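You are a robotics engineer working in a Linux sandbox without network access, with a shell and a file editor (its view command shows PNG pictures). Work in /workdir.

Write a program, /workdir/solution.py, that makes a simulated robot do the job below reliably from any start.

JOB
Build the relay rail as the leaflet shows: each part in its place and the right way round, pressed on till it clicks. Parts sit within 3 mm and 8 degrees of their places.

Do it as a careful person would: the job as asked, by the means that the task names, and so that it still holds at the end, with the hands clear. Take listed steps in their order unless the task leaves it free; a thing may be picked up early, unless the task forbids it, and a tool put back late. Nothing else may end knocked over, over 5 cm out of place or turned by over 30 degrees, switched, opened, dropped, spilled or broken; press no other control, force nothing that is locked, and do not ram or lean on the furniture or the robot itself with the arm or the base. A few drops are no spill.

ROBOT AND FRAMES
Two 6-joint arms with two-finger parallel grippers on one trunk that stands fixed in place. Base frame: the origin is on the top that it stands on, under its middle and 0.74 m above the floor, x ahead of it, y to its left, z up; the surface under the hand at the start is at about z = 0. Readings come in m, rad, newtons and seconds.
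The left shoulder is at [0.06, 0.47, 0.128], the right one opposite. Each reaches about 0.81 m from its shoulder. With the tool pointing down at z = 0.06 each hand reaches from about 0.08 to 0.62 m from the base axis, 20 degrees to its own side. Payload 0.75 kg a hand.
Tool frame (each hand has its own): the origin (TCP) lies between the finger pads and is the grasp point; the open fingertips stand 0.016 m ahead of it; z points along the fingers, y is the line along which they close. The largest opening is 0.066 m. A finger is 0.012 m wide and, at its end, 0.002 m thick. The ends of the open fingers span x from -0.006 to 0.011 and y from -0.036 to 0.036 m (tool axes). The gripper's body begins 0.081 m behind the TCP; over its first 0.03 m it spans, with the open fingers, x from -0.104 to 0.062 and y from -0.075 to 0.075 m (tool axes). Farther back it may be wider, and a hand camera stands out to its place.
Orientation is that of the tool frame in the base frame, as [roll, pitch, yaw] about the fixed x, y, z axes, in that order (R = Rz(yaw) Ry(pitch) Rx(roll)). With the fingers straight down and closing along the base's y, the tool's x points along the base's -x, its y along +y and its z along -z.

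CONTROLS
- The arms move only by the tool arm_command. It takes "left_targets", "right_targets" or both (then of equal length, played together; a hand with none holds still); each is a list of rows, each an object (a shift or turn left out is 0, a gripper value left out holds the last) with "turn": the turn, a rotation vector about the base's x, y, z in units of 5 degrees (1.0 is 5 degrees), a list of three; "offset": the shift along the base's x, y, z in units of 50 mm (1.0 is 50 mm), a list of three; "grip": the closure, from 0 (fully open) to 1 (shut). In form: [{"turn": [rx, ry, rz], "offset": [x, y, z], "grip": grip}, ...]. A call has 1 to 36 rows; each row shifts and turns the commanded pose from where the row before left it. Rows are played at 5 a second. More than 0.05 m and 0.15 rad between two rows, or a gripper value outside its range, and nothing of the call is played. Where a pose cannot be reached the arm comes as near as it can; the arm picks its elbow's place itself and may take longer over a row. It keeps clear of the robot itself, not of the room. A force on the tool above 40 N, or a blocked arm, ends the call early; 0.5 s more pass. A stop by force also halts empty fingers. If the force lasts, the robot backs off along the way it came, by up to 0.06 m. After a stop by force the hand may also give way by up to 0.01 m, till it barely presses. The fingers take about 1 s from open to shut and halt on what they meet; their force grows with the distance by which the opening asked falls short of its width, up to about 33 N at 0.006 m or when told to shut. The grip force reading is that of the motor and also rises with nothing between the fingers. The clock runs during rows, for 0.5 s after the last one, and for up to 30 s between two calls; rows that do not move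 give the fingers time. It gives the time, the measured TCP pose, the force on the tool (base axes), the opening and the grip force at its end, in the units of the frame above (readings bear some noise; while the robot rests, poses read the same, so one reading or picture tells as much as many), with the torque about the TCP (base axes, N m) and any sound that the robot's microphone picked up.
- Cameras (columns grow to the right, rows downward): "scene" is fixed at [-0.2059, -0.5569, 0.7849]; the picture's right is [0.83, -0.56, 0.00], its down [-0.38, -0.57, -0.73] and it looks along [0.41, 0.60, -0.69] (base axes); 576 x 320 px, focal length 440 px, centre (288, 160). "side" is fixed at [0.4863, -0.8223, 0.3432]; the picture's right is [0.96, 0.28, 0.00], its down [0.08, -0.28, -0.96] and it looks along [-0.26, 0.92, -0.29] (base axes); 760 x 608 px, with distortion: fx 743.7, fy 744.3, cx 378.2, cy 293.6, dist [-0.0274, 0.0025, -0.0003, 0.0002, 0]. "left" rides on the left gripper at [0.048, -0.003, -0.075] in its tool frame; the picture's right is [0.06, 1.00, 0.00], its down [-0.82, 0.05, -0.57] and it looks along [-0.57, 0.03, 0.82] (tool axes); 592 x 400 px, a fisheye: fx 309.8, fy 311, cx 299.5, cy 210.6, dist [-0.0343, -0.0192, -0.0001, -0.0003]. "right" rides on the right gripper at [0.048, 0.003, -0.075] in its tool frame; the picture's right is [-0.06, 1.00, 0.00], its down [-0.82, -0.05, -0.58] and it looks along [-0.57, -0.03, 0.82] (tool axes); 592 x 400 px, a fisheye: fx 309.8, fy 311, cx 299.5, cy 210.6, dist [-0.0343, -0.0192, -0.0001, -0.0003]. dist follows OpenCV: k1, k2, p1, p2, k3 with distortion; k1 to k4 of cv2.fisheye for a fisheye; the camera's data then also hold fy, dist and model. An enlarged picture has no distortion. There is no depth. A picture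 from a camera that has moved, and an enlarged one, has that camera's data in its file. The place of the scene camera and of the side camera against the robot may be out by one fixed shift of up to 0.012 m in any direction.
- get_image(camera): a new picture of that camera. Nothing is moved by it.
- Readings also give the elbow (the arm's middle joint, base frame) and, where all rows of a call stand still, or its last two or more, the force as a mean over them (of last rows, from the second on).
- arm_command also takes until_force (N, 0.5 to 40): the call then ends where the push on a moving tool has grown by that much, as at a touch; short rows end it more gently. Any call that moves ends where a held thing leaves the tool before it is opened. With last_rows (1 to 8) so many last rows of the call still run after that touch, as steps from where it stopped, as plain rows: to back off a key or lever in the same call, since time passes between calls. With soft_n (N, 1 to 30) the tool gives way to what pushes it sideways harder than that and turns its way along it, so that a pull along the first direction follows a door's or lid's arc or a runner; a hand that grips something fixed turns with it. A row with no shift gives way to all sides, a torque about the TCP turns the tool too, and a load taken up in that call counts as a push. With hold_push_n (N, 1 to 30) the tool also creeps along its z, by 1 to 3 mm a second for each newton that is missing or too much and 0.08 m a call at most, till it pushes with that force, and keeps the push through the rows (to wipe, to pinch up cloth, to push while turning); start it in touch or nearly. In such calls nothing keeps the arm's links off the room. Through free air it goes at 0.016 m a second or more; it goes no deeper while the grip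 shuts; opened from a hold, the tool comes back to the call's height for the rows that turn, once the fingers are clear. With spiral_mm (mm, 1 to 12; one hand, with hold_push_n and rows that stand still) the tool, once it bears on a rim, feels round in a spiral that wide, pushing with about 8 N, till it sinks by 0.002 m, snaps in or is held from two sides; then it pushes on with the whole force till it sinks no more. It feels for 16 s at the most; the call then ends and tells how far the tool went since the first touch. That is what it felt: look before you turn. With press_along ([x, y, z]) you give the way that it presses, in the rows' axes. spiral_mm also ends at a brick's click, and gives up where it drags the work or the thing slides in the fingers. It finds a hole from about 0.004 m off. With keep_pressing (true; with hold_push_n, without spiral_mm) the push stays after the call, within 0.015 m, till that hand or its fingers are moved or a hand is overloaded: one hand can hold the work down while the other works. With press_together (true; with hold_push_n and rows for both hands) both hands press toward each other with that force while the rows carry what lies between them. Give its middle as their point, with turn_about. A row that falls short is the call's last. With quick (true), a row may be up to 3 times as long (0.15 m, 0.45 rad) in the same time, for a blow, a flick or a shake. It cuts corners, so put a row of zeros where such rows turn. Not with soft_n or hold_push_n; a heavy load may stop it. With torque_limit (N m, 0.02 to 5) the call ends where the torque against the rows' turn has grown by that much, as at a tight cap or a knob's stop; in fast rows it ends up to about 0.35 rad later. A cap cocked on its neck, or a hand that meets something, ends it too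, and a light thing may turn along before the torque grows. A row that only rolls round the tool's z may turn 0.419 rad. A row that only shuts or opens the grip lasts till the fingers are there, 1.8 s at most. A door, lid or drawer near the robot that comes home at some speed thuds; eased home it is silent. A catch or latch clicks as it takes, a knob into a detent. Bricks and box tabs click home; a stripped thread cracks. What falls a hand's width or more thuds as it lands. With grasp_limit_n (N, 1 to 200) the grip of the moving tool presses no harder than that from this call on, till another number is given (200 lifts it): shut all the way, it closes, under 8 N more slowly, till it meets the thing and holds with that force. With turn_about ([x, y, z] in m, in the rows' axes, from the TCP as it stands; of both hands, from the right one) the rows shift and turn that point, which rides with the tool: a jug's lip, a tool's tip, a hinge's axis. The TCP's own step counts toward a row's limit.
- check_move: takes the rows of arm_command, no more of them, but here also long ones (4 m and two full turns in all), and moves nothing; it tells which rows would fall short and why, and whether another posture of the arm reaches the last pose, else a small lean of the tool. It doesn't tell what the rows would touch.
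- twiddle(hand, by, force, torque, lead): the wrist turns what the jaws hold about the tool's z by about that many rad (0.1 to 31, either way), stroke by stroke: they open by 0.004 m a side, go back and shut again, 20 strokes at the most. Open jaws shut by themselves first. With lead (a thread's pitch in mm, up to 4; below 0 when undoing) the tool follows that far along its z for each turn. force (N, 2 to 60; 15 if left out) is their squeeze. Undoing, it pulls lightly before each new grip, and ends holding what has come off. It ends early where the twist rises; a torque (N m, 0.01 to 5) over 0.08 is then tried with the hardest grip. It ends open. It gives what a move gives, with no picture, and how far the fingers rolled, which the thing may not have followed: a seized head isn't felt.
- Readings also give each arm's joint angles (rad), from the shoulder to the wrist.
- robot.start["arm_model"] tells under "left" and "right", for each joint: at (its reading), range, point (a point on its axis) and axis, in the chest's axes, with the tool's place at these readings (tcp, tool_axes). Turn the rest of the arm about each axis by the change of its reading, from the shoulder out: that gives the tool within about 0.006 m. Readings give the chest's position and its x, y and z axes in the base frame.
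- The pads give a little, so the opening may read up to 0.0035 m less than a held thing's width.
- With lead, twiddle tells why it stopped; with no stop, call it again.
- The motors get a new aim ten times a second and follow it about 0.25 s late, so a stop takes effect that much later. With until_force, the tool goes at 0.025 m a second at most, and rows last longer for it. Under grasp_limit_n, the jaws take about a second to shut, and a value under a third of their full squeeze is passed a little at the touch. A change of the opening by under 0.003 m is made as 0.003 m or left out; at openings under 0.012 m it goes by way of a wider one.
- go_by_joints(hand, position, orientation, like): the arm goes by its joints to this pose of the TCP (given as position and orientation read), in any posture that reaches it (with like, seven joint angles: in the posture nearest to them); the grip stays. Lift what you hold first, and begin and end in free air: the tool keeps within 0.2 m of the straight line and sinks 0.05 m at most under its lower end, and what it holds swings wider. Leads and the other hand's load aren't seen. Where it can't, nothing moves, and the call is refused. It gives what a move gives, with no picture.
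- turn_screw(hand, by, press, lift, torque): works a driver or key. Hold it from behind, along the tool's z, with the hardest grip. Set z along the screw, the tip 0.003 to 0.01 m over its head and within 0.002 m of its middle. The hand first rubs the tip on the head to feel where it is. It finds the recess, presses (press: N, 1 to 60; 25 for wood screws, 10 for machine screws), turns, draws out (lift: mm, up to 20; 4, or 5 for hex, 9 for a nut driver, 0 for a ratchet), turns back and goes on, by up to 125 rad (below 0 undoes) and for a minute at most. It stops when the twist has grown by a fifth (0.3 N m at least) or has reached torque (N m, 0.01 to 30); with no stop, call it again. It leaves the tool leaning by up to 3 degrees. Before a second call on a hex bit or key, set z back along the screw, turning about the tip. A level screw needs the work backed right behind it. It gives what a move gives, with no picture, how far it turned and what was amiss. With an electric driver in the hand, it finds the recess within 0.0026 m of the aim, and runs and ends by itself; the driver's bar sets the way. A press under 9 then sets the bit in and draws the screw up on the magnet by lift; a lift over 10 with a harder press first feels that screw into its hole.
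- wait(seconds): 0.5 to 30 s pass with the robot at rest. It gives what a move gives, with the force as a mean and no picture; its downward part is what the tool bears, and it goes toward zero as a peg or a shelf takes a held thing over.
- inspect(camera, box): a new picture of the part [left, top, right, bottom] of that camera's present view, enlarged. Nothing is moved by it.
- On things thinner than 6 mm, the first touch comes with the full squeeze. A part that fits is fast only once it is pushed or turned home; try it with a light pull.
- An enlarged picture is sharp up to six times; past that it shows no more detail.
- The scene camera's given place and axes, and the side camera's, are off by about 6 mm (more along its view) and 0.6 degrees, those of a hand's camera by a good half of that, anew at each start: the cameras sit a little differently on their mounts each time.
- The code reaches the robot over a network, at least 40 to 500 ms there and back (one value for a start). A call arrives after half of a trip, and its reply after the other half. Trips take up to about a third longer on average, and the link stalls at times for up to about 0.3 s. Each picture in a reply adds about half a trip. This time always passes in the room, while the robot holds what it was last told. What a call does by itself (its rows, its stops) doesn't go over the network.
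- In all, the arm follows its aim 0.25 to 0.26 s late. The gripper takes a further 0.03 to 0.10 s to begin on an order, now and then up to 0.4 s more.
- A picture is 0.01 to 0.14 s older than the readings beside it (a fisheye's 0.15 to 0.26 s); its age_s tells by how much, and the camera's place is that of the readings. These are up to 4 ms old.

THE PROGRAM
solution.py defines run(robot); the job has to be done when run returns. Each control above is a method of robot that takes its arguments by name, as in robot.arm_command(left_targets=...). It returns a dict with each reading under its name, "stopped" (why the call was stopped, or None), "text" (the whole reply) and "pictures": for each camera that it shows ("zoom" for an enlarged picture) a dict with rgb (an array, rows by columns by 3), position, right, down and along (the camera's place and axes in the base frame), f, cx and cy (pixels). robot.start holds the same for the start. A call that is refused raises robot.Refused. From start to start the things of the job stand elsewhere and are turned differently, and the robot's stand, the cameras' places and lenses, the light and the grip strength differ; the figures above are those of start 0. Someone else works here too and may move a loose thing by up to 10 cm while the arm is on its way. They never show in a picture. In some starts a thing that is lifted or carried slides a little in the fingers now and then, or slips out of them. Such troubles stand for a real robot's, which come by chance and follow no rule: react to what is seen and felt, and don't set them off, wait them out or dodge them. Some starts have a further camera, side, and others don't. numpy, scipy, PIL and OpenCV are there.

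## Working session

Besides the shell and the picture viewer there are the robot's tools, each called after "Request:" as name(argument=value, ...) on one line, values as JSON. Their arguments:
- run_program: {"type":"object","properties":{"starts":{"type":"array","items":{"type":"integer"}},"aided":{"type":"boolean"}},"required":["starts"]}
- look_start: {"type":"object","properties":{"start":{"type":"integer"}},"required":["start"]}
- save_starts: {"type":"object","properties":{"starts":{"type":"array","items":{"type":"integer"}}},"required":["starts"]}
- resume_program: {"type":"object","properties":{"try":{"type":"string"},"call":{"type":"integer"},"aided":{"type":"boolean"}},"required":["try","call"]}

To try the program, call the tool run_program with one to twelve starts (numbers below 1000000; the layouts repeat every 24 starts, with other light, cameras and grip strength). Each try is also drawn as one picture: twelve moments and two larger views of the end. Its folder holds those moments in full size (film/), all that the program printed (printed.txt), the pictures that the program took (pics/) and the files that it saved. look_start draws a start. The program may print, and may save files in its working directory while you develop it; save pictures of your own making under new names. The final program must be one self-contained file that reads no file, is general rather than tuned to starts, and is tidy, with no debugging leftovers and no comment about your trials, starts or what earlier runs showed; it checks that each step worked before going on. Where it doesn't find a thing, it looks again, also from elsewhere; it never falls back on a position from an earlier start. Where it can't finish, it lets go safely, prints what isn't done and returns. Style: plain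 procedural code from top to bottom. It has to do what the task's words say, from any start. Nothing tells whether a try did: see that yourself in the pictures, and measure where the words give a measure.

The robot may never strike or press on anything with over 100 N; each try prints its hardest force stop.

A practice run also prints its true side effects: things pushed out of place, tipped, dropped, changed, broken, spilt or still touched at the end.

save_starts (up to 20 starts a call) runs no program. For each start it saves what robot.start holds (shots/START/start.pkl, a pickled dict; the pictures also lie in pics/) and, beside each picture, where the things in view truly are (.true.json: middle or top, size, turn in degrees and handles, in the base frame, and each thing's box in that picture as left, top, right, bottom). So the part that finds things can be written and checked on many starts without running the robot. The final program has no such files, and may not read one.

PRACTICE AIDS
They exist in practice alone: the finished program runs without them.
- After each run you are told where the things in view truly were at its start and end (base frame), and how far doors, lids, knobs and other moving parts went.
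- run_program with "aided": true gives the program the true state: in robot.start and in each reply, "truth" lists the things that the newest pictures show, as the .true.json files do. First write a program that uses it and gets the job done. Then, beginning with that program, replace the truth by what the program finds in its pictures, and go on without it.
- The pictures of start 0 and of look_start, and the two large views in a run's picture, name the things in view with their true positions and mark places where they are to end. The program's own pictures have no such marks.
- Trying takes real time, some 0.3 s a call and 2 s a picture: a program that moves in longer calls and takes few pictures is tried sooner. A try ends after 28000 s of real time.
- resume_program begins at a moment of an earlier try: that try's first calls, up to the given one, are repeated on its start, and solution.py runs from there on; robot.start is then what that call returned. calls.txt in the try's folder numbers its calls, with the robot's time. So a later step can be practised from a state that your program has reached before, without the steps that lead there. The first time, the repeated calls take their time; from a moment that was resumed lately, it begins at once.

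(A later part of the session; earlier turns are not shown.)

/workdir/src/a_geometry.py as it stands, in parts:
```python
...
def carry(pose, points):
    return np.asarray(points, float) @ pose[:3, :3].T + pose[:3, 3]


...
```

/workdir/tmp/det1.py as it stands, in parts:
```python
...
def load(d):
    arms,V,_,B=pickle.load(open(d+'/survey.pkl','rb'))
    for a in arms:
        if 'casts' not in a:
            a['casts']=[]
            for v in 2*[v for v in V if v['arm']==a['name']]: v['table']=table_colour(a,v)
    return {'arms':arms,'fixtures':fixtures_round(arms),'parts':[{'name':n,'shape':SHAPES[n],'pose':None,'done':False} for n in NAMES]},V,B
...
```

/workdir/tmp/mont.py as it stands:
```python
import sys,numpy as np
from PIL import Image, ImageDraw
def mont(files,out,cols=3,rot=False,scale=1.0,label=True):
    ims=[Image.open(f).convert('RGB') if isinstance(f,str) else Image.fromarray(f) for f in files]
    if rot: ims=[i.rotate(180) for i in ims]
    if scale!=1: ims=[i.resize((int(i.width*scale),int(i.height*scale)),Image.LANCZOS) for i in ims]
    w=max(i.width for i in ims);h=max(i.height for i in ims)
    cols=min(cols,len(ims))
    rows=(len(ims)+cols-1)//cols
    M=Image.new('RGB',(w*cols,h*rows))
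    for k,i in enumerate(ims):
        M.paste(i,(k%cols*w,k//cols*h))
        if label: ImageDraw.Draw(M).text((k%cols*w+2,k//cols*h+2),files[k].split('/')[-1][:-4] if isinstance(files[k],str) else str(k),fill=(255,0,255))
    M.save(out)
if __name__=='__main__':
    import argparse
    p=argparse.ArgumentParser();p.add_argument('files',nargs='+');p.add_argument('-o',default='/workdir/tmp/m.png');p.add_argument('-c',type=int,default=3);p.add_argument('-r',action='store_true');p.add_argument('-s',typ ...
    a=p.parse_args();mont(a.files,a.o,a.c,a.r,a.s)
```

```bash
cd /workdir && cat src/g_look.py src/h_find.py
```

```text
# ---------------------------------------------------------------- looking

SIGHT = unit(np.array([-0.26, 0, 1.0]))


def picture_pose(picture):
    left, _, right = np.linalg.svd(np.array([picture["right"], picture["down"], picture["along"]]).T)
    pose = shift(*(np.array(picture["position"]) * 1000))
    pose[:3, :3] = left @ right
    return pose


def snap(cell, arm, target, radius):
    """An enlarged picture from the arm's camera, of what lies within radius of the target."""
    tool = tool_at(arm, arm["joints"])
    pose, lens = tool @ arm["mount"], arm["lens"]
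    local = carry(inverse(pose), target)
    middle = unit(local[:2]) * np.arctan2(np.linalg.norm(local[:2]), local[2]) * lens["f"] + [lens["cx"], lens["cy"]]
    half = np.clip(np.arctan2(radius, np.linalg.norm(local)) * lens["f"], 50, 170)
    middle = np.clip(middle, half, np.array(lens["rgb"].shape[1::-1]) - half)
    frame = [int(value) for value in np.r_[middle - half, middle + half]]
    picture = cell["robot"].inspect(camera=arm["name"], box=frame)["pictures"]["zoom"]
    view = {"rgb": picture["rgb"], "pose": pose, "focal": picture["f"], "centre": np.array([picture["cx"], picture["cy"]]) - 0.5,
            "joints": arm["joints"], "arm": arm["name"], "opening": arm["opening"]}
    blocked = np.zeros(view["rgb"].shape[:2], np.uint8)
    for hull in finger_hulls(arm["opening"]):
        grown = (hull[:, None] + box(*[arm["blur"]] * 3)).reshape(-1, 3)
        corners = np.clip(pixels_of(view, carry(tool, grown)), -2e4, 2e4).astype(np.int32)
        cv2.fillConvexPoly(blocked, cv2.convexHull(corners), 1)
    view["blocked"] = blocked
    view["table"] = table_colour(arm, view)
    return view


def table_colour(arm, view):
    """The colour that the table top has in a picture, which takes out the camera's cast and exposure."""
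    height, width = view["blocked"].shape
    pixels = np.array(list(itertools.product(range(6, width, 14), range(6, height, 14))))
    rays, eye = rays_of(view, pixels), view["pose"][:3, 3]
    x, y, _ = (eye - rays * eye[2] / np.minimum(rays[:, 2:], -0.01)).T
    colours = view["rgb"][pixels[:, 1], pixels[:, 0]] + 1.0
    free = view["blocked"][pixels[:, 1], pixels[:, 0]] == 0
    if len(arm["casts"]) < 8:
        bare = free & (y > -200) & (y < 100) & ((np.abs(x) > 160) | (np.abs(y) > 70))
        greenest = colours[bare if bare.sum() > 60 else free]
        greenest = np.median(greenest[np.argsort(greenest[:, 0] / greenest[:, 1])[:len(greenest) * 4 // 5]], 0)
        arm["casts"].append(greenest / greenest[1])
    cast = np.median(arm["casts"], 0)
    redness, blueness = np.log(colours / colours[:, 1:2] / cast).T[::2]
    table = free & (np.abs(redness) < 0.035) & (np.abs(blueness) < 0.09) & (colours[:, 1] > 45)
    plate = free & (np.abs(redness - 0.1) < 0.06) & (np.abs(x) < 150) & (np.abs(np.abs(y) - 38) < 20) & (colours[:, 1] > 45)
    levels = np.r_[colours[table, 1], colours[plate, 1] / 1.33, [140] * 5]
    return cast * np.percentile(levels, 55)


def viewpoints(cell, arm, target, distance, leans=(0, 0.3, 0.6)):
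    """Free postures in which the arm's camera looks at the target, with the way that it looks in each."""
    leanings = [turn(lean * np.cos(way), lean * np.sin(way), 0) for lean in leans for way in np.arange(8 if lean else 1) * np.pi / 4]
    upright = turn(0, np.pi + np.arcsin(-SIGHT[0]), 0)
    tools = (np.array(leanings)[:, None] @ np.array([turn(0, 0, k * np.pi / 6) @ upright for k in range(12)])).reshape(-1, 4, 4)
    ways = tools[:, :3, :3] @ SIGHT
    tools[:, :3, 3] = target - distance * ways - tools[:, :3, :3] @ arm["mount"][:3, 3]
    joints = joints_for(arm, tools)
    keep = np.flatnonzero(within_reach(joints))
    if len(keep):
        obstacles = room_for(cell, arm) + [body(part["shape"], part["pose"]) for part in cell["parts"] if part is not arm["part"]]
        free = hand_gaps(obstacles, tools[keep], 66, 14 + arm["blur"] * 4) > 13 + arm["blur"] * 4
        keep = keep[free & (arm_gaps(obstacles, arm, joints[keep]) > 8)]
    return joints[keep], ways[keep]


def park(cell, arm):
    side = np.sign(arm["origin"][1])
    joints = np.array([-0.15 * side, -0.35, 1.9, 0, 1.55, 0])
    return np.abs(arm["goal"] - joints).max() < 0.05 or travel(cell, arm, joints, rest=0)


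def plate_template():
    """The plate from above as tones, 2 mm a pixel."""
    image = np.zeros((140, 320, 3), np.float32)
    image[10:130, 9:311], image[53:87, 21:299], image[11:18, 30:290] = (0.15, 0, 0.2), (0.2, -0.05, 0.35), (0.45, -1, 0.05)
    for x in range(35, 286, 25):
        image[68:73, x - 7:x + 8] = 0.15, 0, -0.6
    return cv2.GaussianBlur(cv2.resize(image, None, fx=0.5, fy=0.5, interpolation=cv2.INTER_AREA), (0, 0), 1.2)


def search_plate(view, turns):
    """Where the plate roughly is in a view whose own place is in doubt."""
    x, y = np.meshgrid(np.arange(-150, 150) * 2.0 + 1, np.arange(-105, 105) * 2.0 + 1)
    grid, template, found = np.stack([x, y, x * 0 + PLATE_TOP], -1), plate_template(), []
    for angle in turns:
        pixels = pixels_of(view, carry(turn(0, 0, angle), grid))
        image = np.maximum(tones_of(sample(view, pixels, 2)) * in_sight(view, pixels)[..., None], [-9, -9, -0.5]).astype(np.float32)
        _, score, _, (column, row) = cv2.minMaxLoc(cv2.matchTemplate(image, template, cv2.TM_CCORR))
        found.append((score, turn(0, 0, angle) @ shift(2 * column - 140, 2 * row - 140, 0)))
    return max(found, key=lambda item: item[0])[1]


def sight_plate(view, doubt):
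    """The plate's pose in a view, with its score and weight."""
    guess = search_plate(view, np.arange(-24, 25, 3) * DEG * min(1, doubt / 40)) if doubt > 8 else np.eye(4)
    best = fit_pose(PLATE, fit_pose(PLATE, guess, [view], min(doubt, 9))[0], [view], 3)
    for slip in (0, -25, 25, -12, 12, -50, 50) * 2:
        if best[1] < 0.64:
            again = fit_pose(PLATE, fit_pose(PLATE, best[0] @ shift(slip, 0, 0), [view], 9)[0], [view], 3)
            best = max(best, again, key=lambda item: item[1])
    return best


def set_errors(arm, errors):
    arm["shoulder"] = shift(*errors[:3]) @ arm["nominal"][0]
    arm["offsets"], arm["mount"] = errors[3:9], nudged(arm["nominal"][1], errors[9:])


def solve_errors(arm):
    """Finds the shoulder's place, the joints' offsets and the camera's mount from the sightings of the plate."""
    spreads = np.r_[50, 50, 0.5, [0.06] * 6, [3] * 3, [0.005] * 3]

    def misses(scaled):
        set_errors(arm, scaled * spreads)
        cameras = tool_at(arm, np.array([item[0] for item in arm["sightings"]])) @ arm["mount"]
        each = np.array([weight @ difference(camera, seen) for camera, (_, seen, weight) in zip(cameras, arm["sightings"])])
        return np.r_[(each / (1 + dot(each, each)[:, None] / 30) ** 0.25).ravel(), scaled]

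    result = least_squares(misses, arm["errors"], method="lm")
    arm["errors"] = result.x
    return np.linalg.norm(misses(result.x)[:-15].reshape(-1, 6), axis=1)


def add_sighting(arm, view, doubt):
    pose, score, certainty = sight_plate(toned(view), doubt)
    if score < 0.55:
        return False
    lever = np.eye(6)
    lever[:3, 3:] = np.cross(np.eye(3), view["pose"][:3, 3] - carry(pose, PLATE["middle"])).T
    lever = np.kron(np.eye(2), pose[:3, :3].T) @ lever
    spread_of = lever @ inverse(certainty) @ lever.T * 4 + np.diag([0.15 ** 2] * 3 + [0.0006 ** 2] * 3)
    arm["sightings"].append((view["joints"], inverse(pose) @ view["pose"], np.linalg.cholesky(inverse(spread_of)).T))
    return True


def calibrate(cell, arm):
    """Looks at the plate from many sides, to learn where the hand truly is at given readings."""
    side = -np.sign(arm["origin"][1])
    looks = [(30, 0, 0, 0, 290), (60, 0, 0, 0.9, 260), (100, 0, 0.45, 1.9, 220), (20, 0.5, 0, 1.2, 260), (-60, 0.3, -0.5, 0.3, 220),
             (90, 0.55, 0, -0.4, 200), (110, 0, 0.55, -1.2, 220), (100, 0, -0.1, -2.6, 300), (0, -0.45, -0.1, -2.0, 200),
             (110, -0.5, 0, -0.7, 220), (110, 0, -0.25, 0, 180), (-50, 0, 0, 0, 170)]
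    for x, pitch, roll, yaw, distance in looks:
        tool = turn(pitch, side * roll, 0) @ turn(0, 0, np.pi / 2 - side * yaw) @ turn(0, np.pi, 0)
        tool[:3, 3] = [side * x, 0, PLATE_TOP] - tool[:3, :3] @ (distance * SIGHT + arm["mount"][:3, 3])
        joints = joints_for(arm, tool)
        if within_reach(joints) and travel(cell, arm, joints, rest=2):
            view = snap(cell, arm, np.array([side * x, 0, PLATE_TOP]), distance * 0.55)
            if add_sighting(arm, view, [60, 25, 15, 10, 6][min(4, len(arm["sightings"]))]):
                solve_errors(arm)
                cell["fixtures"] = fixtures_round(cell["arms"])
    while len(arm["sightings"]) > 5 and (misses := solve_errors(arm)).max() > 3.6:
        del arm["sightings"][misses.argmax()]
    arm["blur"] = 2.0
    return len(arm["sightings"]) >= 6


def make_arm(robot, name):
    """An arm as its readings give it, in a frame where the plate is taken to lie squarely ahead of the robot."""
    start = robot.start
    origin = (np.array(start["arm_model"][name]["point"][1]) + np.round(start["chest position"], 3)) * 1000
    arm = {"name": name, "origin": origin, "lens": start["pictures"][name], "errors": np.zeros(15), "sightings": [], "casts": [],
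           "trim": np.zeros(6), "part": None, "hold": None, "blur": 7.0}
    take_readings(arm, start)
    mount = inverse(shift(*origin) @ links(arm["joints"])[2]) @ picture_pose(arm["lens"])
    arm["nominal"] = (turn(0, 0, np.pi / 2) @ shift(*(origin - [270, 0, 0])), mount)
    set_errors(arm, np.zeros(15))
    position, orientation = (np.array(start[name + key]).tolist() for key in ("_position", "_orientation"))
    arm["aim"] = shift(0, 0, 20) @ links(arm["joints"])[2]
    take_readings(arm, robot.go_by_joints(hand=name, position=position[:2] + [position[2] + 0.02], orientation=orientation))
    arm["goal"] = arm["joints"]
    return arm


def make_cell(robot):
    arms = [make_arm(robot, name) for name in ("left", "right")]
    return {"robot": robot, "arms": arms, "parts": [], "fixtures": fixtures_round(arms)}


# ---------------------------------------------------------------- finding the parts

CHIP, SPINS = 20, 36


def templates_of(shape):
    """The shape's looks from all round, CHIP pixels in radius: for each way of looking, its edges and its colours."""
    if "templates" not in shape:
        rng, radius, count = np.random.default_rng(0), np.linalg.norm(shape["size"]) / 2, 230
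        rotations, edges, patches = [], [], []
        for k in range(count):
            camera = turn(0, 0, 2.399963 * k) @ turn(0, np.arccos(1 - (2 * k + 1) / count), 0) @ shift(0, 0, -250)
            view = {"pose": shift(*shape["middle"]) @ camera, "focal": 250 * CHIP / radius, "centre": np.array([40, 40]),
                    "blocked": np.zeros((80, 80))}
            lines, (pixels, tints, areas) = outline(shape, np.eye(4), view), patches_of(shape, np.eye(4), view)
            weights = np.cumsum(lines["weight"] * np.where(lines["before"] == lines["behind"], 0.4, 1))
            chosen = np.searchsorted(weights, (np.arange(52) + 0.5) / 52 * weights[-1])
            edges.append(np.hstack([lines["pixels"] - 40, lines["direction"]])[chosen])
            areas = areas * np.where(tints > COLOUR["blur"], 1, 0.001)
            chosen = np.searchsorted(np.cumsum(areas), (np.arange(30) + rng.random(30)) / 30.01 * areas.sum())
            patches.append(np.column_stack([pixels - 40, tints])[chosen])
            rotations.append(camera[:3, :3].T)
        spun, edges, patches = spins(2, np.arange(SPINS) * 2 * np.pi / SPINS)[:, None], np.array(edges), np.array(patches)
        flat = np.swapaxes(spun[..., :2, :2], -1, -2)
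        ways = edges[..., 2:] @ flat
        layers = np.concatenate([np.round(np.arctan2(ways[..., 1], ways[..., 0]) / np.pi * 8) % 8,
                                 np.broadcast_to(8 + patches[..., 2], (SPINS, count, 30))], -1)
        spots = np.round(np.concatenate([edges[..., :2], patches[..., :2]], 1) @ flat) + CHIP + 1
        shape["templates"] = ((spun @ np.array(rotations)).reshape(-1, 3, 3).astype(np.float32),
                              np.stack([layers, spots[..., 1], spots[..., 0]]).reshape(3, SPINS * count, -1).astype(np.uint8))
    return shape["templates"]


def chip_layers(view, point, radius, reach, colours):
    """The view as if aimed at the point, at the templates' scale: eight layers of edges and one for each colour."""
    ahead = unit(point - view["pose"][:3, 3])
    right = unit(cross(view["pose"][:3, 1], ahead))
    axes = np.column_stack([right, cross(ahead, right), ahead])
    steps = np.arange(-2 * (CHIP + 1 + reach), 2 * (CHIP + 1 + reach) + 1) / 2 * radius / CHIP
    pixels = pixels_of(view, point + steps[:, None, None] * axes[:, 1] + steps[:, None] * axes[:, 0])
    level = int(np.clip(np.log2(np.linalg.norm(pixels[60, 60] - pixels[60, 61])) + 0.5, 0, 4))
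    tones, seen = tones_of(sample(view, pixels, level)), in_sight(view, pixels)
    across, down = (cv2.Sobel(tones, -1, *order) for order in ((1, 0), (0, 1)))
    xx, yy, xy = dot(across, across), dot(down, down), dot(across, down)
    strength = (xx + yy) / (xx + yy + 0.35 ** 2) * np.sqrt((xx + yy) / (cv2.dilate(xx + yy, np.ones((3, 3))) + 1e-6))
    angle = np.arctan2(2 * xy, xx - yy)
    layers = [cv2.dilate(strength * np.maximum(np.cos(angle - k * np.pi / 4), 0) ** 2, np.ones((4, 4))) for k in range(8)]
    layers += [likeness(colour, tones) for colour in colours]
    stack = np.zeros((8 + len(COLOURS), len(steps) // 2 + 1, len(steps) // 2 + 1), np.uint8)
    stack[[*range(8), *(8 + colour for colour in colours)]] = [cv2.pyrDown(np.where(seen, layer * 255, 90).astype(np.uint8)) for layer in layers]
    return stack, axes


def guesses(shape, view, point, leaning, count, reach=8):
    """The few poses near the point whose templates suit the view best; they lie on a face unless leaning is allowed."""
    radius = np.linalg.norm(shape["size"]) / 2
    layers, axes = chip_layers(view, point, radius, reach, set(shape["tint"]))
    rotations, features = templates_of(shape)
    rotations = axes @ rotations
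    keep = np.flatnonzero(np.abs(rotations[:, 2]).max(1) > (0 if leaning else np.cos(11 * DEG)))
    windows = np.lib.stride_tricks.sliding_window_view(layers, (2 * reach + 1,) * 2, (1, 2))
    scores = np.vstack([windows[tuple(features[:, some])].sum(1, np.uint16) for some in np.array_split(keep, len(keep) // 200 + 1)])
    best, poses = scores.max((1, 2)).astype(float), []
    for _ in range(count):
        k = best.argmax()
        row, column = np.unravel_index(scores[k].argmax(), scores.shape[1:])
        pose = shift(*(point + axes[:, :2] @ [column - reach, row - reach] * radius / CHIP))
        pose[:3, :3] = cv2.Rodrigues(rotation_vector(rotations[keep[k]]))[0]
        poses.append(pose @ shift(*-shape["middle"]))
        for twin in (rotations[keep[k]], rotations[keep[k]] * [-1, -1, 1]):
            best[(rotations[keep] * twin).sum((1, 2)) > 1 + 2 * np.cos(25 * DEG)] = 0
    return poses


SEEDS = {"beige": (110, ["end stop"]), "green": (250, ["earth terminal"]), "blue": (250, ["neutral terminal", "blue socket"]),
         "grey": (350, ["line terminal", "grey socket"]), "white": (200, ["power supply", "white relay"]),
         "black": (50, ["fuse terminal", "black socket", "clear relay", "white relay"]), "red": (50, ["bridge", "red lamp"]),
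         "yellow": (60, ["fuse carrier", "yellow lamp"]), "jade": (50, ["green lamp"]), "orange": (150, ["orange relay"]),
         "copper": (90, ["clear relay"])}
FLIP = turn(0, 0, np.pi)


def cover(mask, view, hulls, grow=1.5):
    """Paints convex hulls, grown a little, into a mask of half the view's size."""
    for corners in hulls:
        points = np.vstack([corners + (corners[k] - corners) * share for k in (0, -1) for share in (0, 0.3, 0.6)])
        points = (points[:, None] + box(2, 2, 2) * grow).reshape(-1, 3)
        points = points[(points - view["pose"][:3, 3]) @ view["pose"][:3, 2] > 3]
        if len(points) > 2:
            cv2.fillConvexPoly(mask, cv2.convexHull(np.clip(pixels_of(view, points) / 2, -1e4, 1e4).astype(np.int32)), 1)
    return mask


def hulls_of(parts):
    return [carry(part["pose"], corners) for part in parts for corners in part["shape"]["hulls"]]


def seeds_in(cell, view):
    """The blots of part colours that nothing known accounts for, as colour, place and area."""
    view = toned(view)
    tones = tones_of(view["levels"][1])
    size, eye = tones.shape[:2], view["pose"][:3, 3]
    rays = rays_of(view, np.stack(np.meshgrid(np.arange(size[1]), np.arange(size[0])), -1) * 2)
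    x, y, _ = np.moveaxis(eye - rays * eye[2] / np.minimum(rays[..., 2:], -0.01), 2, 0)
    usable = (x > -592) & (x < 420) & (np.abs(y - 50) < 370) & ((np.abs(x) > 215) | (y < 202)) & (view["blocked"][::2, ::2] == 0)
    known = hulls_of(lying(cell)) + [item["corners"] for item in cell["fixtures"][2:] if np.ptp(item["corners"], axis=0).max() < 850]
    usable &= cover(np.zeros(size, np.uint8), view, known) == 0
    plate, holder, stripe = (cover(np.zeros(size, np.uint8), view, hulls) > 0
                             for hulls in (PLATE["hulls"], HOLDER["hulls"], [box(260, (-59, -52), (8, 8))]))
    usual = {"beige": plate | holder, "grey": plate, "white": plate | (tones[..., 2] < 0.15), "yellow": stripe, "copper": holder}
    mounted = [body(part["shape"], part["pose"]) for part in cell["parts"] if part["done"]] + cell["fixtures"][:2]
    seeds = []
    for colour, (least, _) in SEEDS.items():
        mask = (likeness(COLOUR[colour], tones) > 0.45) & usable & ~usual.get(colour, np.False_)
        mask = cv2.morphologyEx(mask.astype(np.uint8), cv2.MORPH_OPEN, np.ones((3, 3)))
        _, _, stats, middles = cv2.connectedComponentsWithStats(cv2.morphologyEx(mask, cv2.MORPH_CLOSE, np.ones((5, 5))))
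        for count, middle in zip(stats[1:, 4], middles[1:]):
            ray = rays_of(view, middle * 2)
            area = count * (2 * eye[2] / ray[2] / view["focal"]) ** 2 / np.linalg.norm(ray)
            if area > least:
                points = eye + ray * (np.arange(120, 7, -4)[:, None] - eye[2]) / ray[2]
                seeds.append((colour, points[np.argmax(gaps(mounted, points[:, None]) < 10)], area))
    return seeds


def lying(cell, but=None):
    """The parts whose place is known, apart from those in a hand."""
    held = [arm["part"] for arm in cell["arms"]] + [but]
    return [part for part in cell["parts"] if part["pose"] is not None and not any(part is other for other in held)]


def screens_near(cell, point, but=None):
    """The solids that may hide something at the point."""
    items = cell["fixtures"] + [body(part["shape"], part["pose"]) for part in lying(cell, but) if part["name"] != "clear relay"]
    near = [item for item in items if (np.maximum(item["low"] - point, point - item["high"]) < 60).all()]
    return stack_planes([planes for item in near for planes in item["solids"][:2]]) if near else None


def views_of(views, point, radius, count=3):
    """The views that show most of what lies round the point, cut down to it."""
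    ring = point + drum(radius * 0.7, -5, 5)
    shares = [in_sight(view, pixels_of(view, ring)).mean() - np.linalg.norm(point - view["pose"][:3, 3]) / 4000 for view in views]
    return [toned(views[k], point, radius + 25) for k in np.argsort(shares)[::-1][:count] if shares[k] > 0.4]


def colour_score(shape, pose, views, screens):
    total, weight = 1.0, 2.0
    for view in views:
        pixels, tints, areas = patches_of(shape, pose, view, screens)
        if len(tints):
            areas = areas * (tints > COLOUR["blur"])
            total += likeness(tints, tones_of(sample(view, pixels[None], 1))[0]) @ areas
            weight += areas.sum()
    return total / weight


def judge(shape, pose, views, doubt, screens, prior=None):
    """Fits a pose and scores it by its edges and its colours."""
    pose, score, _ = fit_pose(shape, pose, views, doubt, prior, screens)
    return score * colour_score(shape, pose, views, screens) ** 0.5, pose


def rested(cell, shape, pose, eye):
    """The pose moved along the line of sight till the shape about rests on what lies under it."""
    obstacles = cell["fixtures"][:2] + [body(part["shape"], part["pose"]) for part in cell["parts"] if part["done"]]
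    middle = carry(pose, shape["middle"])
    steps = (eye - middle) / (eye - middle)[2] * np.arange(-40, 40, 1.5)[:, None]
    free = gaps(obstacles, carry(pose, shape["face"][::3]) + steps[:, None], enough=1) > -1.5
    return shift(*steps[np.argmax(free)]) @ pose


def best_pose(cell, shape, point, views, leaning, screens, reach=8):
    """The best pose for a shape near a point, with its score."""
    first = views[:1]
    starts = [rested(cell, shape, pose, first[0]["pose"][:3, 3]) for pose in guesses(shape, first[0], point, leaning, 6 if leaning else 3, reach)]
    firmness = np.diag([0.002, 0.002, 0.3, 4, 4, 2])
    found = sorted((judge(shape, pose, first, np.linalg.norm(shape["size"]) / 14, screens, (pose, firmness)) for pose in starts),
                   key=lambda item: -item[0])
    turns = (np.eye(4), FLIP) if shape["key"].any() else (np.eye(4),)
    found = [judge(shape, pose @ extra, views, 5, screens) for score, pose in found[:3] for extra in turns
             if score > max(0.22, found[0][0] * 0.8)]
    return judge(shape, max(found, key=lambda item: item[0])[1], views, 3, screens) if found else (0.0, None)


def find_parts(cell, views):
    """Looks for the missing parts in the views. Returns the places of the blots that remain unexplained."""
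    seeds = []
    for leaning, needed in ((False, 0.5), (True, 0.36)):
        missing = {part["name"] for part in cell["parts"] if part["pose"] is None}
        seeds, found = [], []
        for seed in sorted((seed for view in views for seed in seeds_in(cell, view)) if missing else [], key=lambda seed: -seed[2]):
            if missing & set(SEEDS[seed[0]][1]) and all(seed[0] != other[0] or np.linalg.norm(seed[1] - other[1]) > 6 + other[2] ** 0.5 / 4 for other in seeds):
                seeds.append(seed)
        for colour, point, area in seeds:
            if any(score > 0.6 and gaps([body(SHAPES[name], pose)], point[None], enough=5) < 4 for score, pose, name in found):
                continue
            screens = screens_near(cell, point)
            for name in sorted(missing & set(SEEDS[colour][1])):
                shape = SHAPES[name]
                near = views_of(views, point, np.linalg.norm(shape["size"]) / 2)
                minor = colour in ("black", "copper") and "relay" in name
                if near and (area < 2200 if minor else area > np.prod(np.sort(shape["size"])[:2]) / 3):
                    found.append((*best_pose(cell, shape, point, near, leaning, screens, 14 if minor else 9), name))
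        for score, pose, name in sorted(found, key=lambda item: -item[0]):
            part = next((part for part in cell["parts"] if part["name"] == name and part["pose"] is None), None)
            if part and score > needed * (0.75 if name == "clear relay" else 1):
                others = cell["fixtures"] + [body(other["shape"], other["pose"]) for other in lying(cell)]
                core = part["shape"]["hulls"][0].mean(0)
                if gaps(others, carry(pose, (part["shape"]["hulls"][0] + core) / 2)) > -1:
                    part.update(pose=pose, score=score, way=0.0)
        cell["found"] = cell.get("found", []) + found  # DEV
    return [seed[1] for seed in seeds]
```

```bash
cd /workdir && cat dev/build.py dev/lib.py dev/rec.py tmp/x_cal.py tmp/det1.py tmp/col1.py; ls runs/013_start0 shots 2>/dev/null | head -50
```

```text
"""build.py [extra.py] : concatenates src/*.py (+ an experiment file) into solution.py"""
import glob,sys
s=''.join(open(f).read() for f in sorted(glob.glob('/workdir/src/*.py')))
for f in sys.argv[1:]: s+='\n\n'+open(f).read()
open('/workdir/solution.py','w').write(s)
compile(s,'solution.py','exec')
print(len(s.splitlines()),'lines')
import glob,sys,pickle,time,os,json
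sys.path.insert(0,'/workdir/tmp')
os.environ.setdefault('OPENBLAS_NUM_THREADS','1')
for _f in sorted(glob.glob('/workdir/src/*.py')): exec(compile(open(_f).read(),_f,'exec'))
from mont import mont
from scipy.spatial.transform import Rotation as Rot
np.set_printoptions(precision=2,suppress=True,linewidth=170)
def draw(view,items,s=1,screens=None,gamma=.7,r=20):
    im=(255*(view['rgb']/255)**gamma).astype(np.uint8)
    im=cv2.resize(im,None,fx=s,fy=s,interpolation=cv2.INTER_CUBIC)
    for k,it in enumerate(items):
        col=it[2] if len(it)>2 else (255,0,255)
        for p in outline(it[0],it[1],view,screens)['pixels']:
            cv2.circle(im,tuple(np.round(((p+.5)*s-.5)*16).astype(int).tolist()),r,col,-1,cv2.LINE_AA,4)
    return im
def records(path):
    f=open(path+'/rec.pkl','rb');yield pickle.load(f)
    while True:
        try: n,k,r=pickle.load(f)
        except Exception: return
        for p in r['pictures'].values(): p['rgb']=cv2.imdecode(p['rgb'],1)
        yield n,k,r
def fish(pose,pic,P):
    L=carry(inverse(pose),P);r=np.hypot(L[...,0],L[...,1])+1e-9;th=np.arctan2(r,L[...,2]);k=pic['dist'];td=np.where(th<1.4,th*(1+k[0]*th**2+k[1]*th**4+k[2]*th**6+k[3]*th**8),9)
    return np.stack([L[...,0]/r*td*pic['f']+pic['cx']-.5,L[...,1]/r*td*pic['fy']+pic['cy']-.5],-1).astype(np.float32)
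# dev wrapper: records every reply (rec.pkl, a stream of pickles) and logs to log.txt
import pickle as _pk, time as _tm, os as _os, traceback as _tb
np.set_printoptions(precision=2,suppress=True,linewidth=200)
_LOG=open('log.txt','w') if 'runs' in _os.getcwd() else None
_N=[0,0.0]
def log(*a):
    print('[%d %.0f]'%tuple(_N),*[round(float(x),2) if isinstance(x,(float,np.floating)) else x for x in a],file=_LOG,flush=True)
class Rec:
    def __init__(s,r):
        s.r=r;s.start=r.start;s.Refused=r.Refused;s.f=open('rec.pkl','wb');_pk.dump(r.start,s.f)
    def __getattr__(s,n):
        def call(**k):
            out=getattr(s.r,n)(**k);_N[0]+=1;_N[1]=out.get('time_s',_N[1])
            keep=dict(out);keep['pictures']={c:dict(p,rgb=cv2.imencode('.png',p['rgb'],[cv2.IMWRITE_PNG_COMPRESSION,1])[1]) for c,p in out.get('pictures',{}).items()}
            _pk.dump((n,k,keep),s.f);s.f.flush()
            if n!='inspect' and n!='get_image':
                extra=[l for l in out['text'].split('\n') if not l.startswith(('left_','right_','time_s','chest','left joints allow','right joints allow'))]
                if extra or out['stopped']: log('REPLY',out['stopped'],extra)
            return out
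        return call
_run=run
def run(robot):
    t=_tm.time();c=_tm.process_time()
    try: _run(Rec(robot))
    except Exception: log(_tb.format_exc());print(_tb.format_exc()[-900:])
    print('real %.0f cpu %.0f'%(_tm.time()-t,_tm.process_time()-c))
def run(robot):
    cell=make_cell(robot);views=[];close=[]
    st=int(_os.getcwd().split('start')[-1]);truth=[t for s,t in _pk.load(open('/workdir/tmp/truth.pkl','rb')) if s==st%24]
    extra={4:[(85,176,8),(185,131,35),(177,-62,15)],7:[(243,166,10),(62,84,8),(135,86,15)]}.get(st%24,[])
    global fixtures_round
    f0=fixtures_round;fixtures_round=lambda a:f0(a)+[block(box(2000,2000,(0,58)))]
    for arm in cell['arms']: park(cell,arm)
    for arm in cell['arms']:
        ok=calibrate(cell,arm)
        print(ok,len(arm['sightings']));log(solve_errors(arm),arm['shoulder'][:3,3],arm['offsets']/DEG,arm['errors'][9:])
        park(cell,arm)
    l,r=[a['shoulder'][:3,3] for a in cell['arms']];d=l-r;B=shift(*((l+r)/2*[1,1,0]))@turn(0,0,np.arctan2(d[1],d[0])-np.pi/2)@shift(-60,0,0)
    for arm in cell['arms']:
        side=-np.sign(arm['origin'][1])
        for x,y in ((80,-160),(80,0),(80,150),(250,190),(250,0),(250,-160),(420,-110),(420,40),(420,190),(540,150),(540,-20)):
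            if side>0 and x>500: continue
            t=np.array([side*min(x,370 if side>0 else 999),y,10.]);J,W=viewpoints(cell,arm,t,290)
            if not len(J): log('no view',t);continue
            j=J[(np.abs(J-arm['goal']).max(1)*.3+np.hypot(W[:,0],W[:,1])).argmin()]
            if not travel(cell,arm,j,rest=2): log('no route',t);continue
            e=arm['joints']-j;n=_N[0];settle(cell,arm,.7);log('err',e*1e3,_N[0]-n,arm['trim']*1e3,difference(tool_at(arm,arm['joints']),tool_at(arm,j))[:3])
            views.append(snap(cell,arm,t,140))
        if extra:
          for t,name,n in [(np.array(e,float),'relay',5) for e in extra]+[(carry(B,np.array(t['centre'])*1000),t['name'],3) for t in truth]:
            if t[0]*side<0: continue
            J,W=viewpoints(cell,arm,t,185,(0,.4,.8));seen=[]
            for k in range(n):
                if not len(J): break
                c=np.abs(J-arm['goal']).max(1)*.1+(np.hypot(W[:,0],W[:,1]) if k==0 else np.max([W@w for w in seen],0)*3)
                i=c.argmin();seen.append(W[i])
                if travel(cell,arm,J[i],rest=2): close.append((name,t,snap(cell,arm,t,50)))
        park(cell,arm)
    _pk.dump((cell['arms'],views,close,B),open('survey.pkl','wb'))
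import sys;sys.path.insert(0,"/workdir/dev")
from lib import *
NAMES=list(SHAPES)+['end stop','line terminal']
TR=pickle.load(open('tmp/truth.pkl','rb'))
def load(d):
    arms,V,_,B=pickle.load(open(d+'/survey.pkl','rb'))
    for a in arms:
        if 'casts' not in a:
            a['casts']=[]
            for v in 2*[v for v in V if v['arm']==a['name']]: v['table']=table_colour(a,v)
    return {'arms':arms,'fixtures':fixtures_round(arms),'parts':[{'name':n,'shape':SHAPES[n],'pose':None,'done':False} for n in NAMES]},V,B
if __name__=='__main__':
  for d in sys.argv[1:]:
    cell,V,B=load(d);st=int(d.split('start')[-1])%24;t=time.process_time()
    left=find_parts(cell,V);T=np.array([carry(B,np.array(t['centre'])*1000) for s,t in TR if s==st]);o=[]
    for p in cell['parts']:
        n=''.join(w[:3] for w in p['name'].split())
        if p['pose'] is None: o.append(n+':MISSING(%.2f)'%max([0]+[f[0] for f in cell['found'] if f[2]==p['name']]));continue
        c=carry(p['pose'],p['shape']['corners']);m=(c.min(0)+c.max(0))/2;e=np.linalg.norm(T-m,axis=1).min()
        o.append('%s:%.2f'%(n,p['score'])+('' if e<12 or 'relay' in p['name'] else '(OFF %d)'%e)+(' z%.1f'%c[:,2].min() if abs(c[:,2].min())>1.2 else '')+(' tilt%d'%np.degrees(np.arccos(np.abs(p['pose'][2,:3]).max())) if np.abs(p['pose'][2,:3]).max()<.997 else ''))
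    false=[(round(float(f[0]),2),f[2]) for f in cell['found'] if f[0]>.3 and not any(p['name']==f[2] and p['pose'] is not None and np.linalg.norm(carry(p['pose'],p['shape']['middle'])-carry(f[1],p['shape']['middle']))<25 for p in cell['parts'])]
    print(d[5:],'%.0fs'%(time.process_time()-t),len(cell['found']),', '.join(o),'| false',sorted(false)[::-1][:3],flush=True)
    pickle.dump([(p['name'],p['pose'],p.get('score')) for p in cell['parts']],open(d+'/found.pkl','wb'))
import sys;sys.path.insert(0,"/workdir/dev")
from lib import *
from collections import defaultdict
def gather(items):
    C=defaultdict(list)
    for S,P,V,scr in items:
        for v in V:
            px,ti,ar=patches_of(S,P,v,scr)
            if len(px)<3: continue
            v=toned(v,carry(P,S['middle']),np.linalg.norm(S['size'])/2);px,ti,ar=patches_of(S,P,v,scr)
            if len(px)<3: continue
            t=tones_of(sample(v,px[None],0))[0]
            for c in set(ti): m=np.flatnonzero((ti==c)&(np.random.rand(len(ar))<ar));C[COLOURS[c]].append(t[np.random.permutation(m)[:60]])
    return {k:np.vstack(v) for k,v in C.items() if k not in('any','blur')}
def plot(C):
    pal={'grey':(130,130,130),'white':(255,255,255),'black':(160,60,160),'hole':(255,0,255),'beige':(190,150,90),'red':(255,0,0),'orange':(255,130,0),'yellow':(255,255,0),'green':(90,200,0),'jade':(0,200,120),'blue':(40,120,255),'teal':(0,230,230),'navy':(90,90,200),'copper':(255,170,150),'table':(120,200,120),'plate':(255,200,200),'rail':(120,120,255),'wood':(200,120,30)}
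    ims=[]
    for a,b,(x0,x1),(y0,y1) in ((0,1,(-2.6,3),(-2.6,1)),(0,2,(-2.6,3),(-2,1)),(0,2,(-.4,.8),(-2,1)),(1,2,(-.8,.4),(-2,1))):
        im=np.zeros((520,780,3),np.uint8);f=lambda x,y:(int((x-x0)/(x1-x0)*780),int((y1-y)/(y1-y0)*520));st=.5 if x1-x0>2 else .1
        for x in np.arange(np.ceil(x0/st),x1/st)*st: cv2.line(im,f(x,y0),f(x,y1),(50,50,50));cv2.putText(im,'%.1f'%x,(f(x,0)[0],515),0,.4,(200,200,200))
        for y in np.arange(np.ceil(y0*2),y1*2)/2: cv2.line(im,f(x0,y),f(x1,y),(50,50,50));cv2.putText(im,'%.1f'%y,(0,f(0,y)[1]),0,.4,(200,200,200))
        pts=[(p,k) for k,t in C.items() for p in t[np.random.permutation(len(t))[:900]]]
        for i in np.random.permutation(len(pts)): p,k=pts[i];cv2.circle(im,f(p[a],p[b]),1,pal[k],-1)
        ims.append(im)
    mont(ims,'tmp/m.png',2)
if __name__=='__main__':
    D=pickle.load(open('tmp/close.pkl','rb'));I=[(SHAPES[n],P,V,None) for k,(n,P,V) in enumerate(D) if k!=9]
    for st in (0,1,13,15,28,31):
        arms,V,_,B=pickle.load(open(f'runs/013_start{st}/survey.pkl','rb'))
        I+=[(PLATE,np.eye(4),V,None),(HOLDER,np.eye(4),V,None),(make_shape([solid('table',box(900,300,(-1,0)))],spacing=8),np.eye(4),V,np.array([planes_of(box(440,(-65,165),(0,14)))]))]
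    C=gather(I);t=C['table'];C['table']=t[np.abs(t[:,:2]).max(1)<.13];plot(C)
    for k,t in C.items():
        c=np.polyfit(t[:,2],t[:,:2],1);lo,hi=np.percentile(t[:,2],[3,97]);print(k,len(t),np.r_[c[0]*lo+c[1],lo],np.r_[c[0]*hi+c[1],hi],np.median(np.abs(t[:,:2]-t[:,2:]*c[0]-c[1]),0))
runs/013_start0:
calls.txt
film
film.png
found.pkl
log.txt
pics
printed.txt
rec.pkl
solution.py
survey.pkl

shots:
0
1
10
11
12
13
14
15
16
17
18
19
2
20
21
22
23
3
4
5
6
7
8
9
```

View /workdir/start0/pics/000_scene.png

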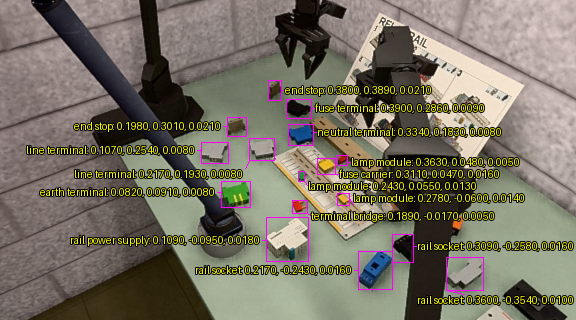

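View /workdir/start0/pics/000_side.png

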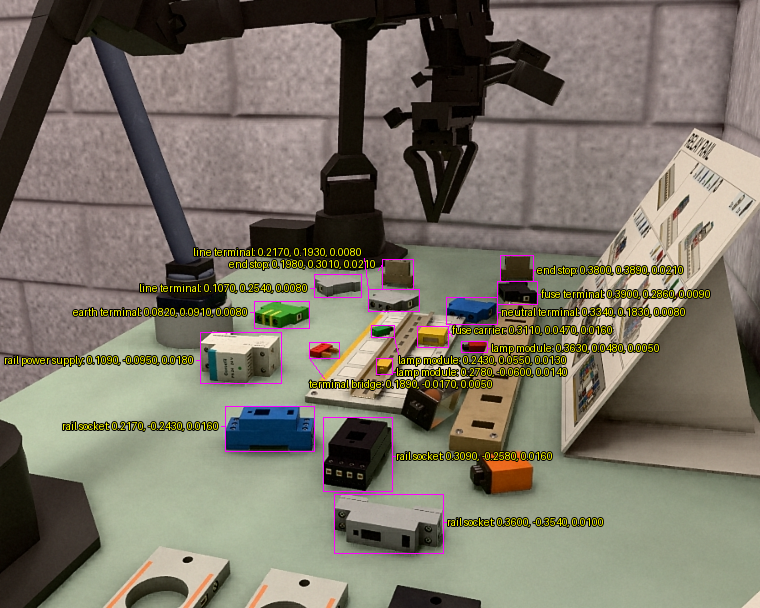

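```bash
cd /workdir && tail -3 runs/013_start0/calls.txt | cut -c1-200; head -3 runs/013_start0/calls.txt | cut -c1-200; python tmp/det1.py runs/013_start0; python - <<'E'
import sys;sys.path.insert(0,"/workdir/dev")
from lib import *
for n,P,s in pickle.load(open('runs/013_start0/found.pkl','rb')):
    if P is not None: print(n,carry(P,SHAPES[n]['middle']),P[2,:3],round(s,2))
arms,V,_,B=pickle.load(open('runs/013_start0/survey.pkl','rb'));print(arms[0].keys(),[a['shoulder'][:3,3] for a in arms])
E
```

```text
167 258.7 s arm_command
168 258.8 s inspect
169 263.0 s arm_command
1 0.9 s go_by_joints
2 1.8 s go_by_joints
3 4.5 s arm_command
013_start0 12s 125 endsto:0.56, earter:0.74, neuter:0.63, linter:0.90 z-2.7, fuster:0.77, powsup:0.75, blasoc:0.61, blusoc:0.71, gresoc:0.69 z-1.9, bri:0.46 tilt9, fuscar:0.59 z6.1, redlam:0.52 z-1.6 tilt11, grelam:MISSING(0.00), yellam:0.44 tilt25, clerel:0.42 tilt16, orarel:0.50 z-1.7, whirel:0.62 tilt12, endsto:0.45, linter:0.69 | false [(0.47, 'line terminal'), (0.44, 'grey socket'), (0.41, 'red lamp')]
end stop [-388.89  104.88   20.79] [ 0.01 -0.    1.  ] 0.56
earth terminal [ -90.78 -192.72    7.8 ] [-1.    0.   -0.01] 0.74
neutral terminal [-183.4    59.62    7.47] [ 1.   -0.   -0.01] 0.63
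line terminal [-254.   -167.09    6.6 ] [-1.   -0.03 -0.02] 0.9
fuse terminal [-286.66  114.9     8.67] [1. 0. 0.] 0.77
power supply [  95.02 -165.22   18.91] [ 1.    0.01 -0.01] 0.75
black socket [258.32  33.37  15.9 ] [0.01 0.   1.  ] 0.61
blue socket [243.38 -58.06  15.4 ] [-0.    0.01  1.  ] 0.71
grey socket [353.96  84.98   8.71] [-1.   -0.01 -0.02] 0.69
bridge [ 16.82 -85.61   5.83] [ 0.    0.99 -0.16] 0.46
fuse carrier [-47.16  35.86  14.67] [-1.    0.   -0.03] 0.59
red lamp [-47.05  88.25   4.84] [ 0.2  -0.98  0.01] 0.52
yellow lamp [66.6   1.96 14.91] [ 0.35 -0.26  0.9 ] 0.44
clear relay [155.95  75.62  20.38] [ 0.96 -0.28  0.02] 0.42
orange relay [256.88 158.52   9.7 ] [ 1.   -0.    0.02] 0.5
white relay [65.1  84.36 11.21] [0.98 0.21 0.04] 0.62
end stop [-301.35  -76.84   20.59] [-0.   -0.01  1.  ] 0.45
line terminal [-192.97  -58.14    7.51] [ 1.   -0.   -0.01] 0.69
dict_keys(['name', 'origin', 'lens', 'errors', 'sightings', 'trim', 'part', 'hold', 'blur', 'joints', 'opening', 'nominal', 'shoulder', 'offsets', 'mount', 'aim', 'goal']) [array([-472.47, -214.78,  128.95]), array([ 468.56, -210.79,  128.7 ])]
```

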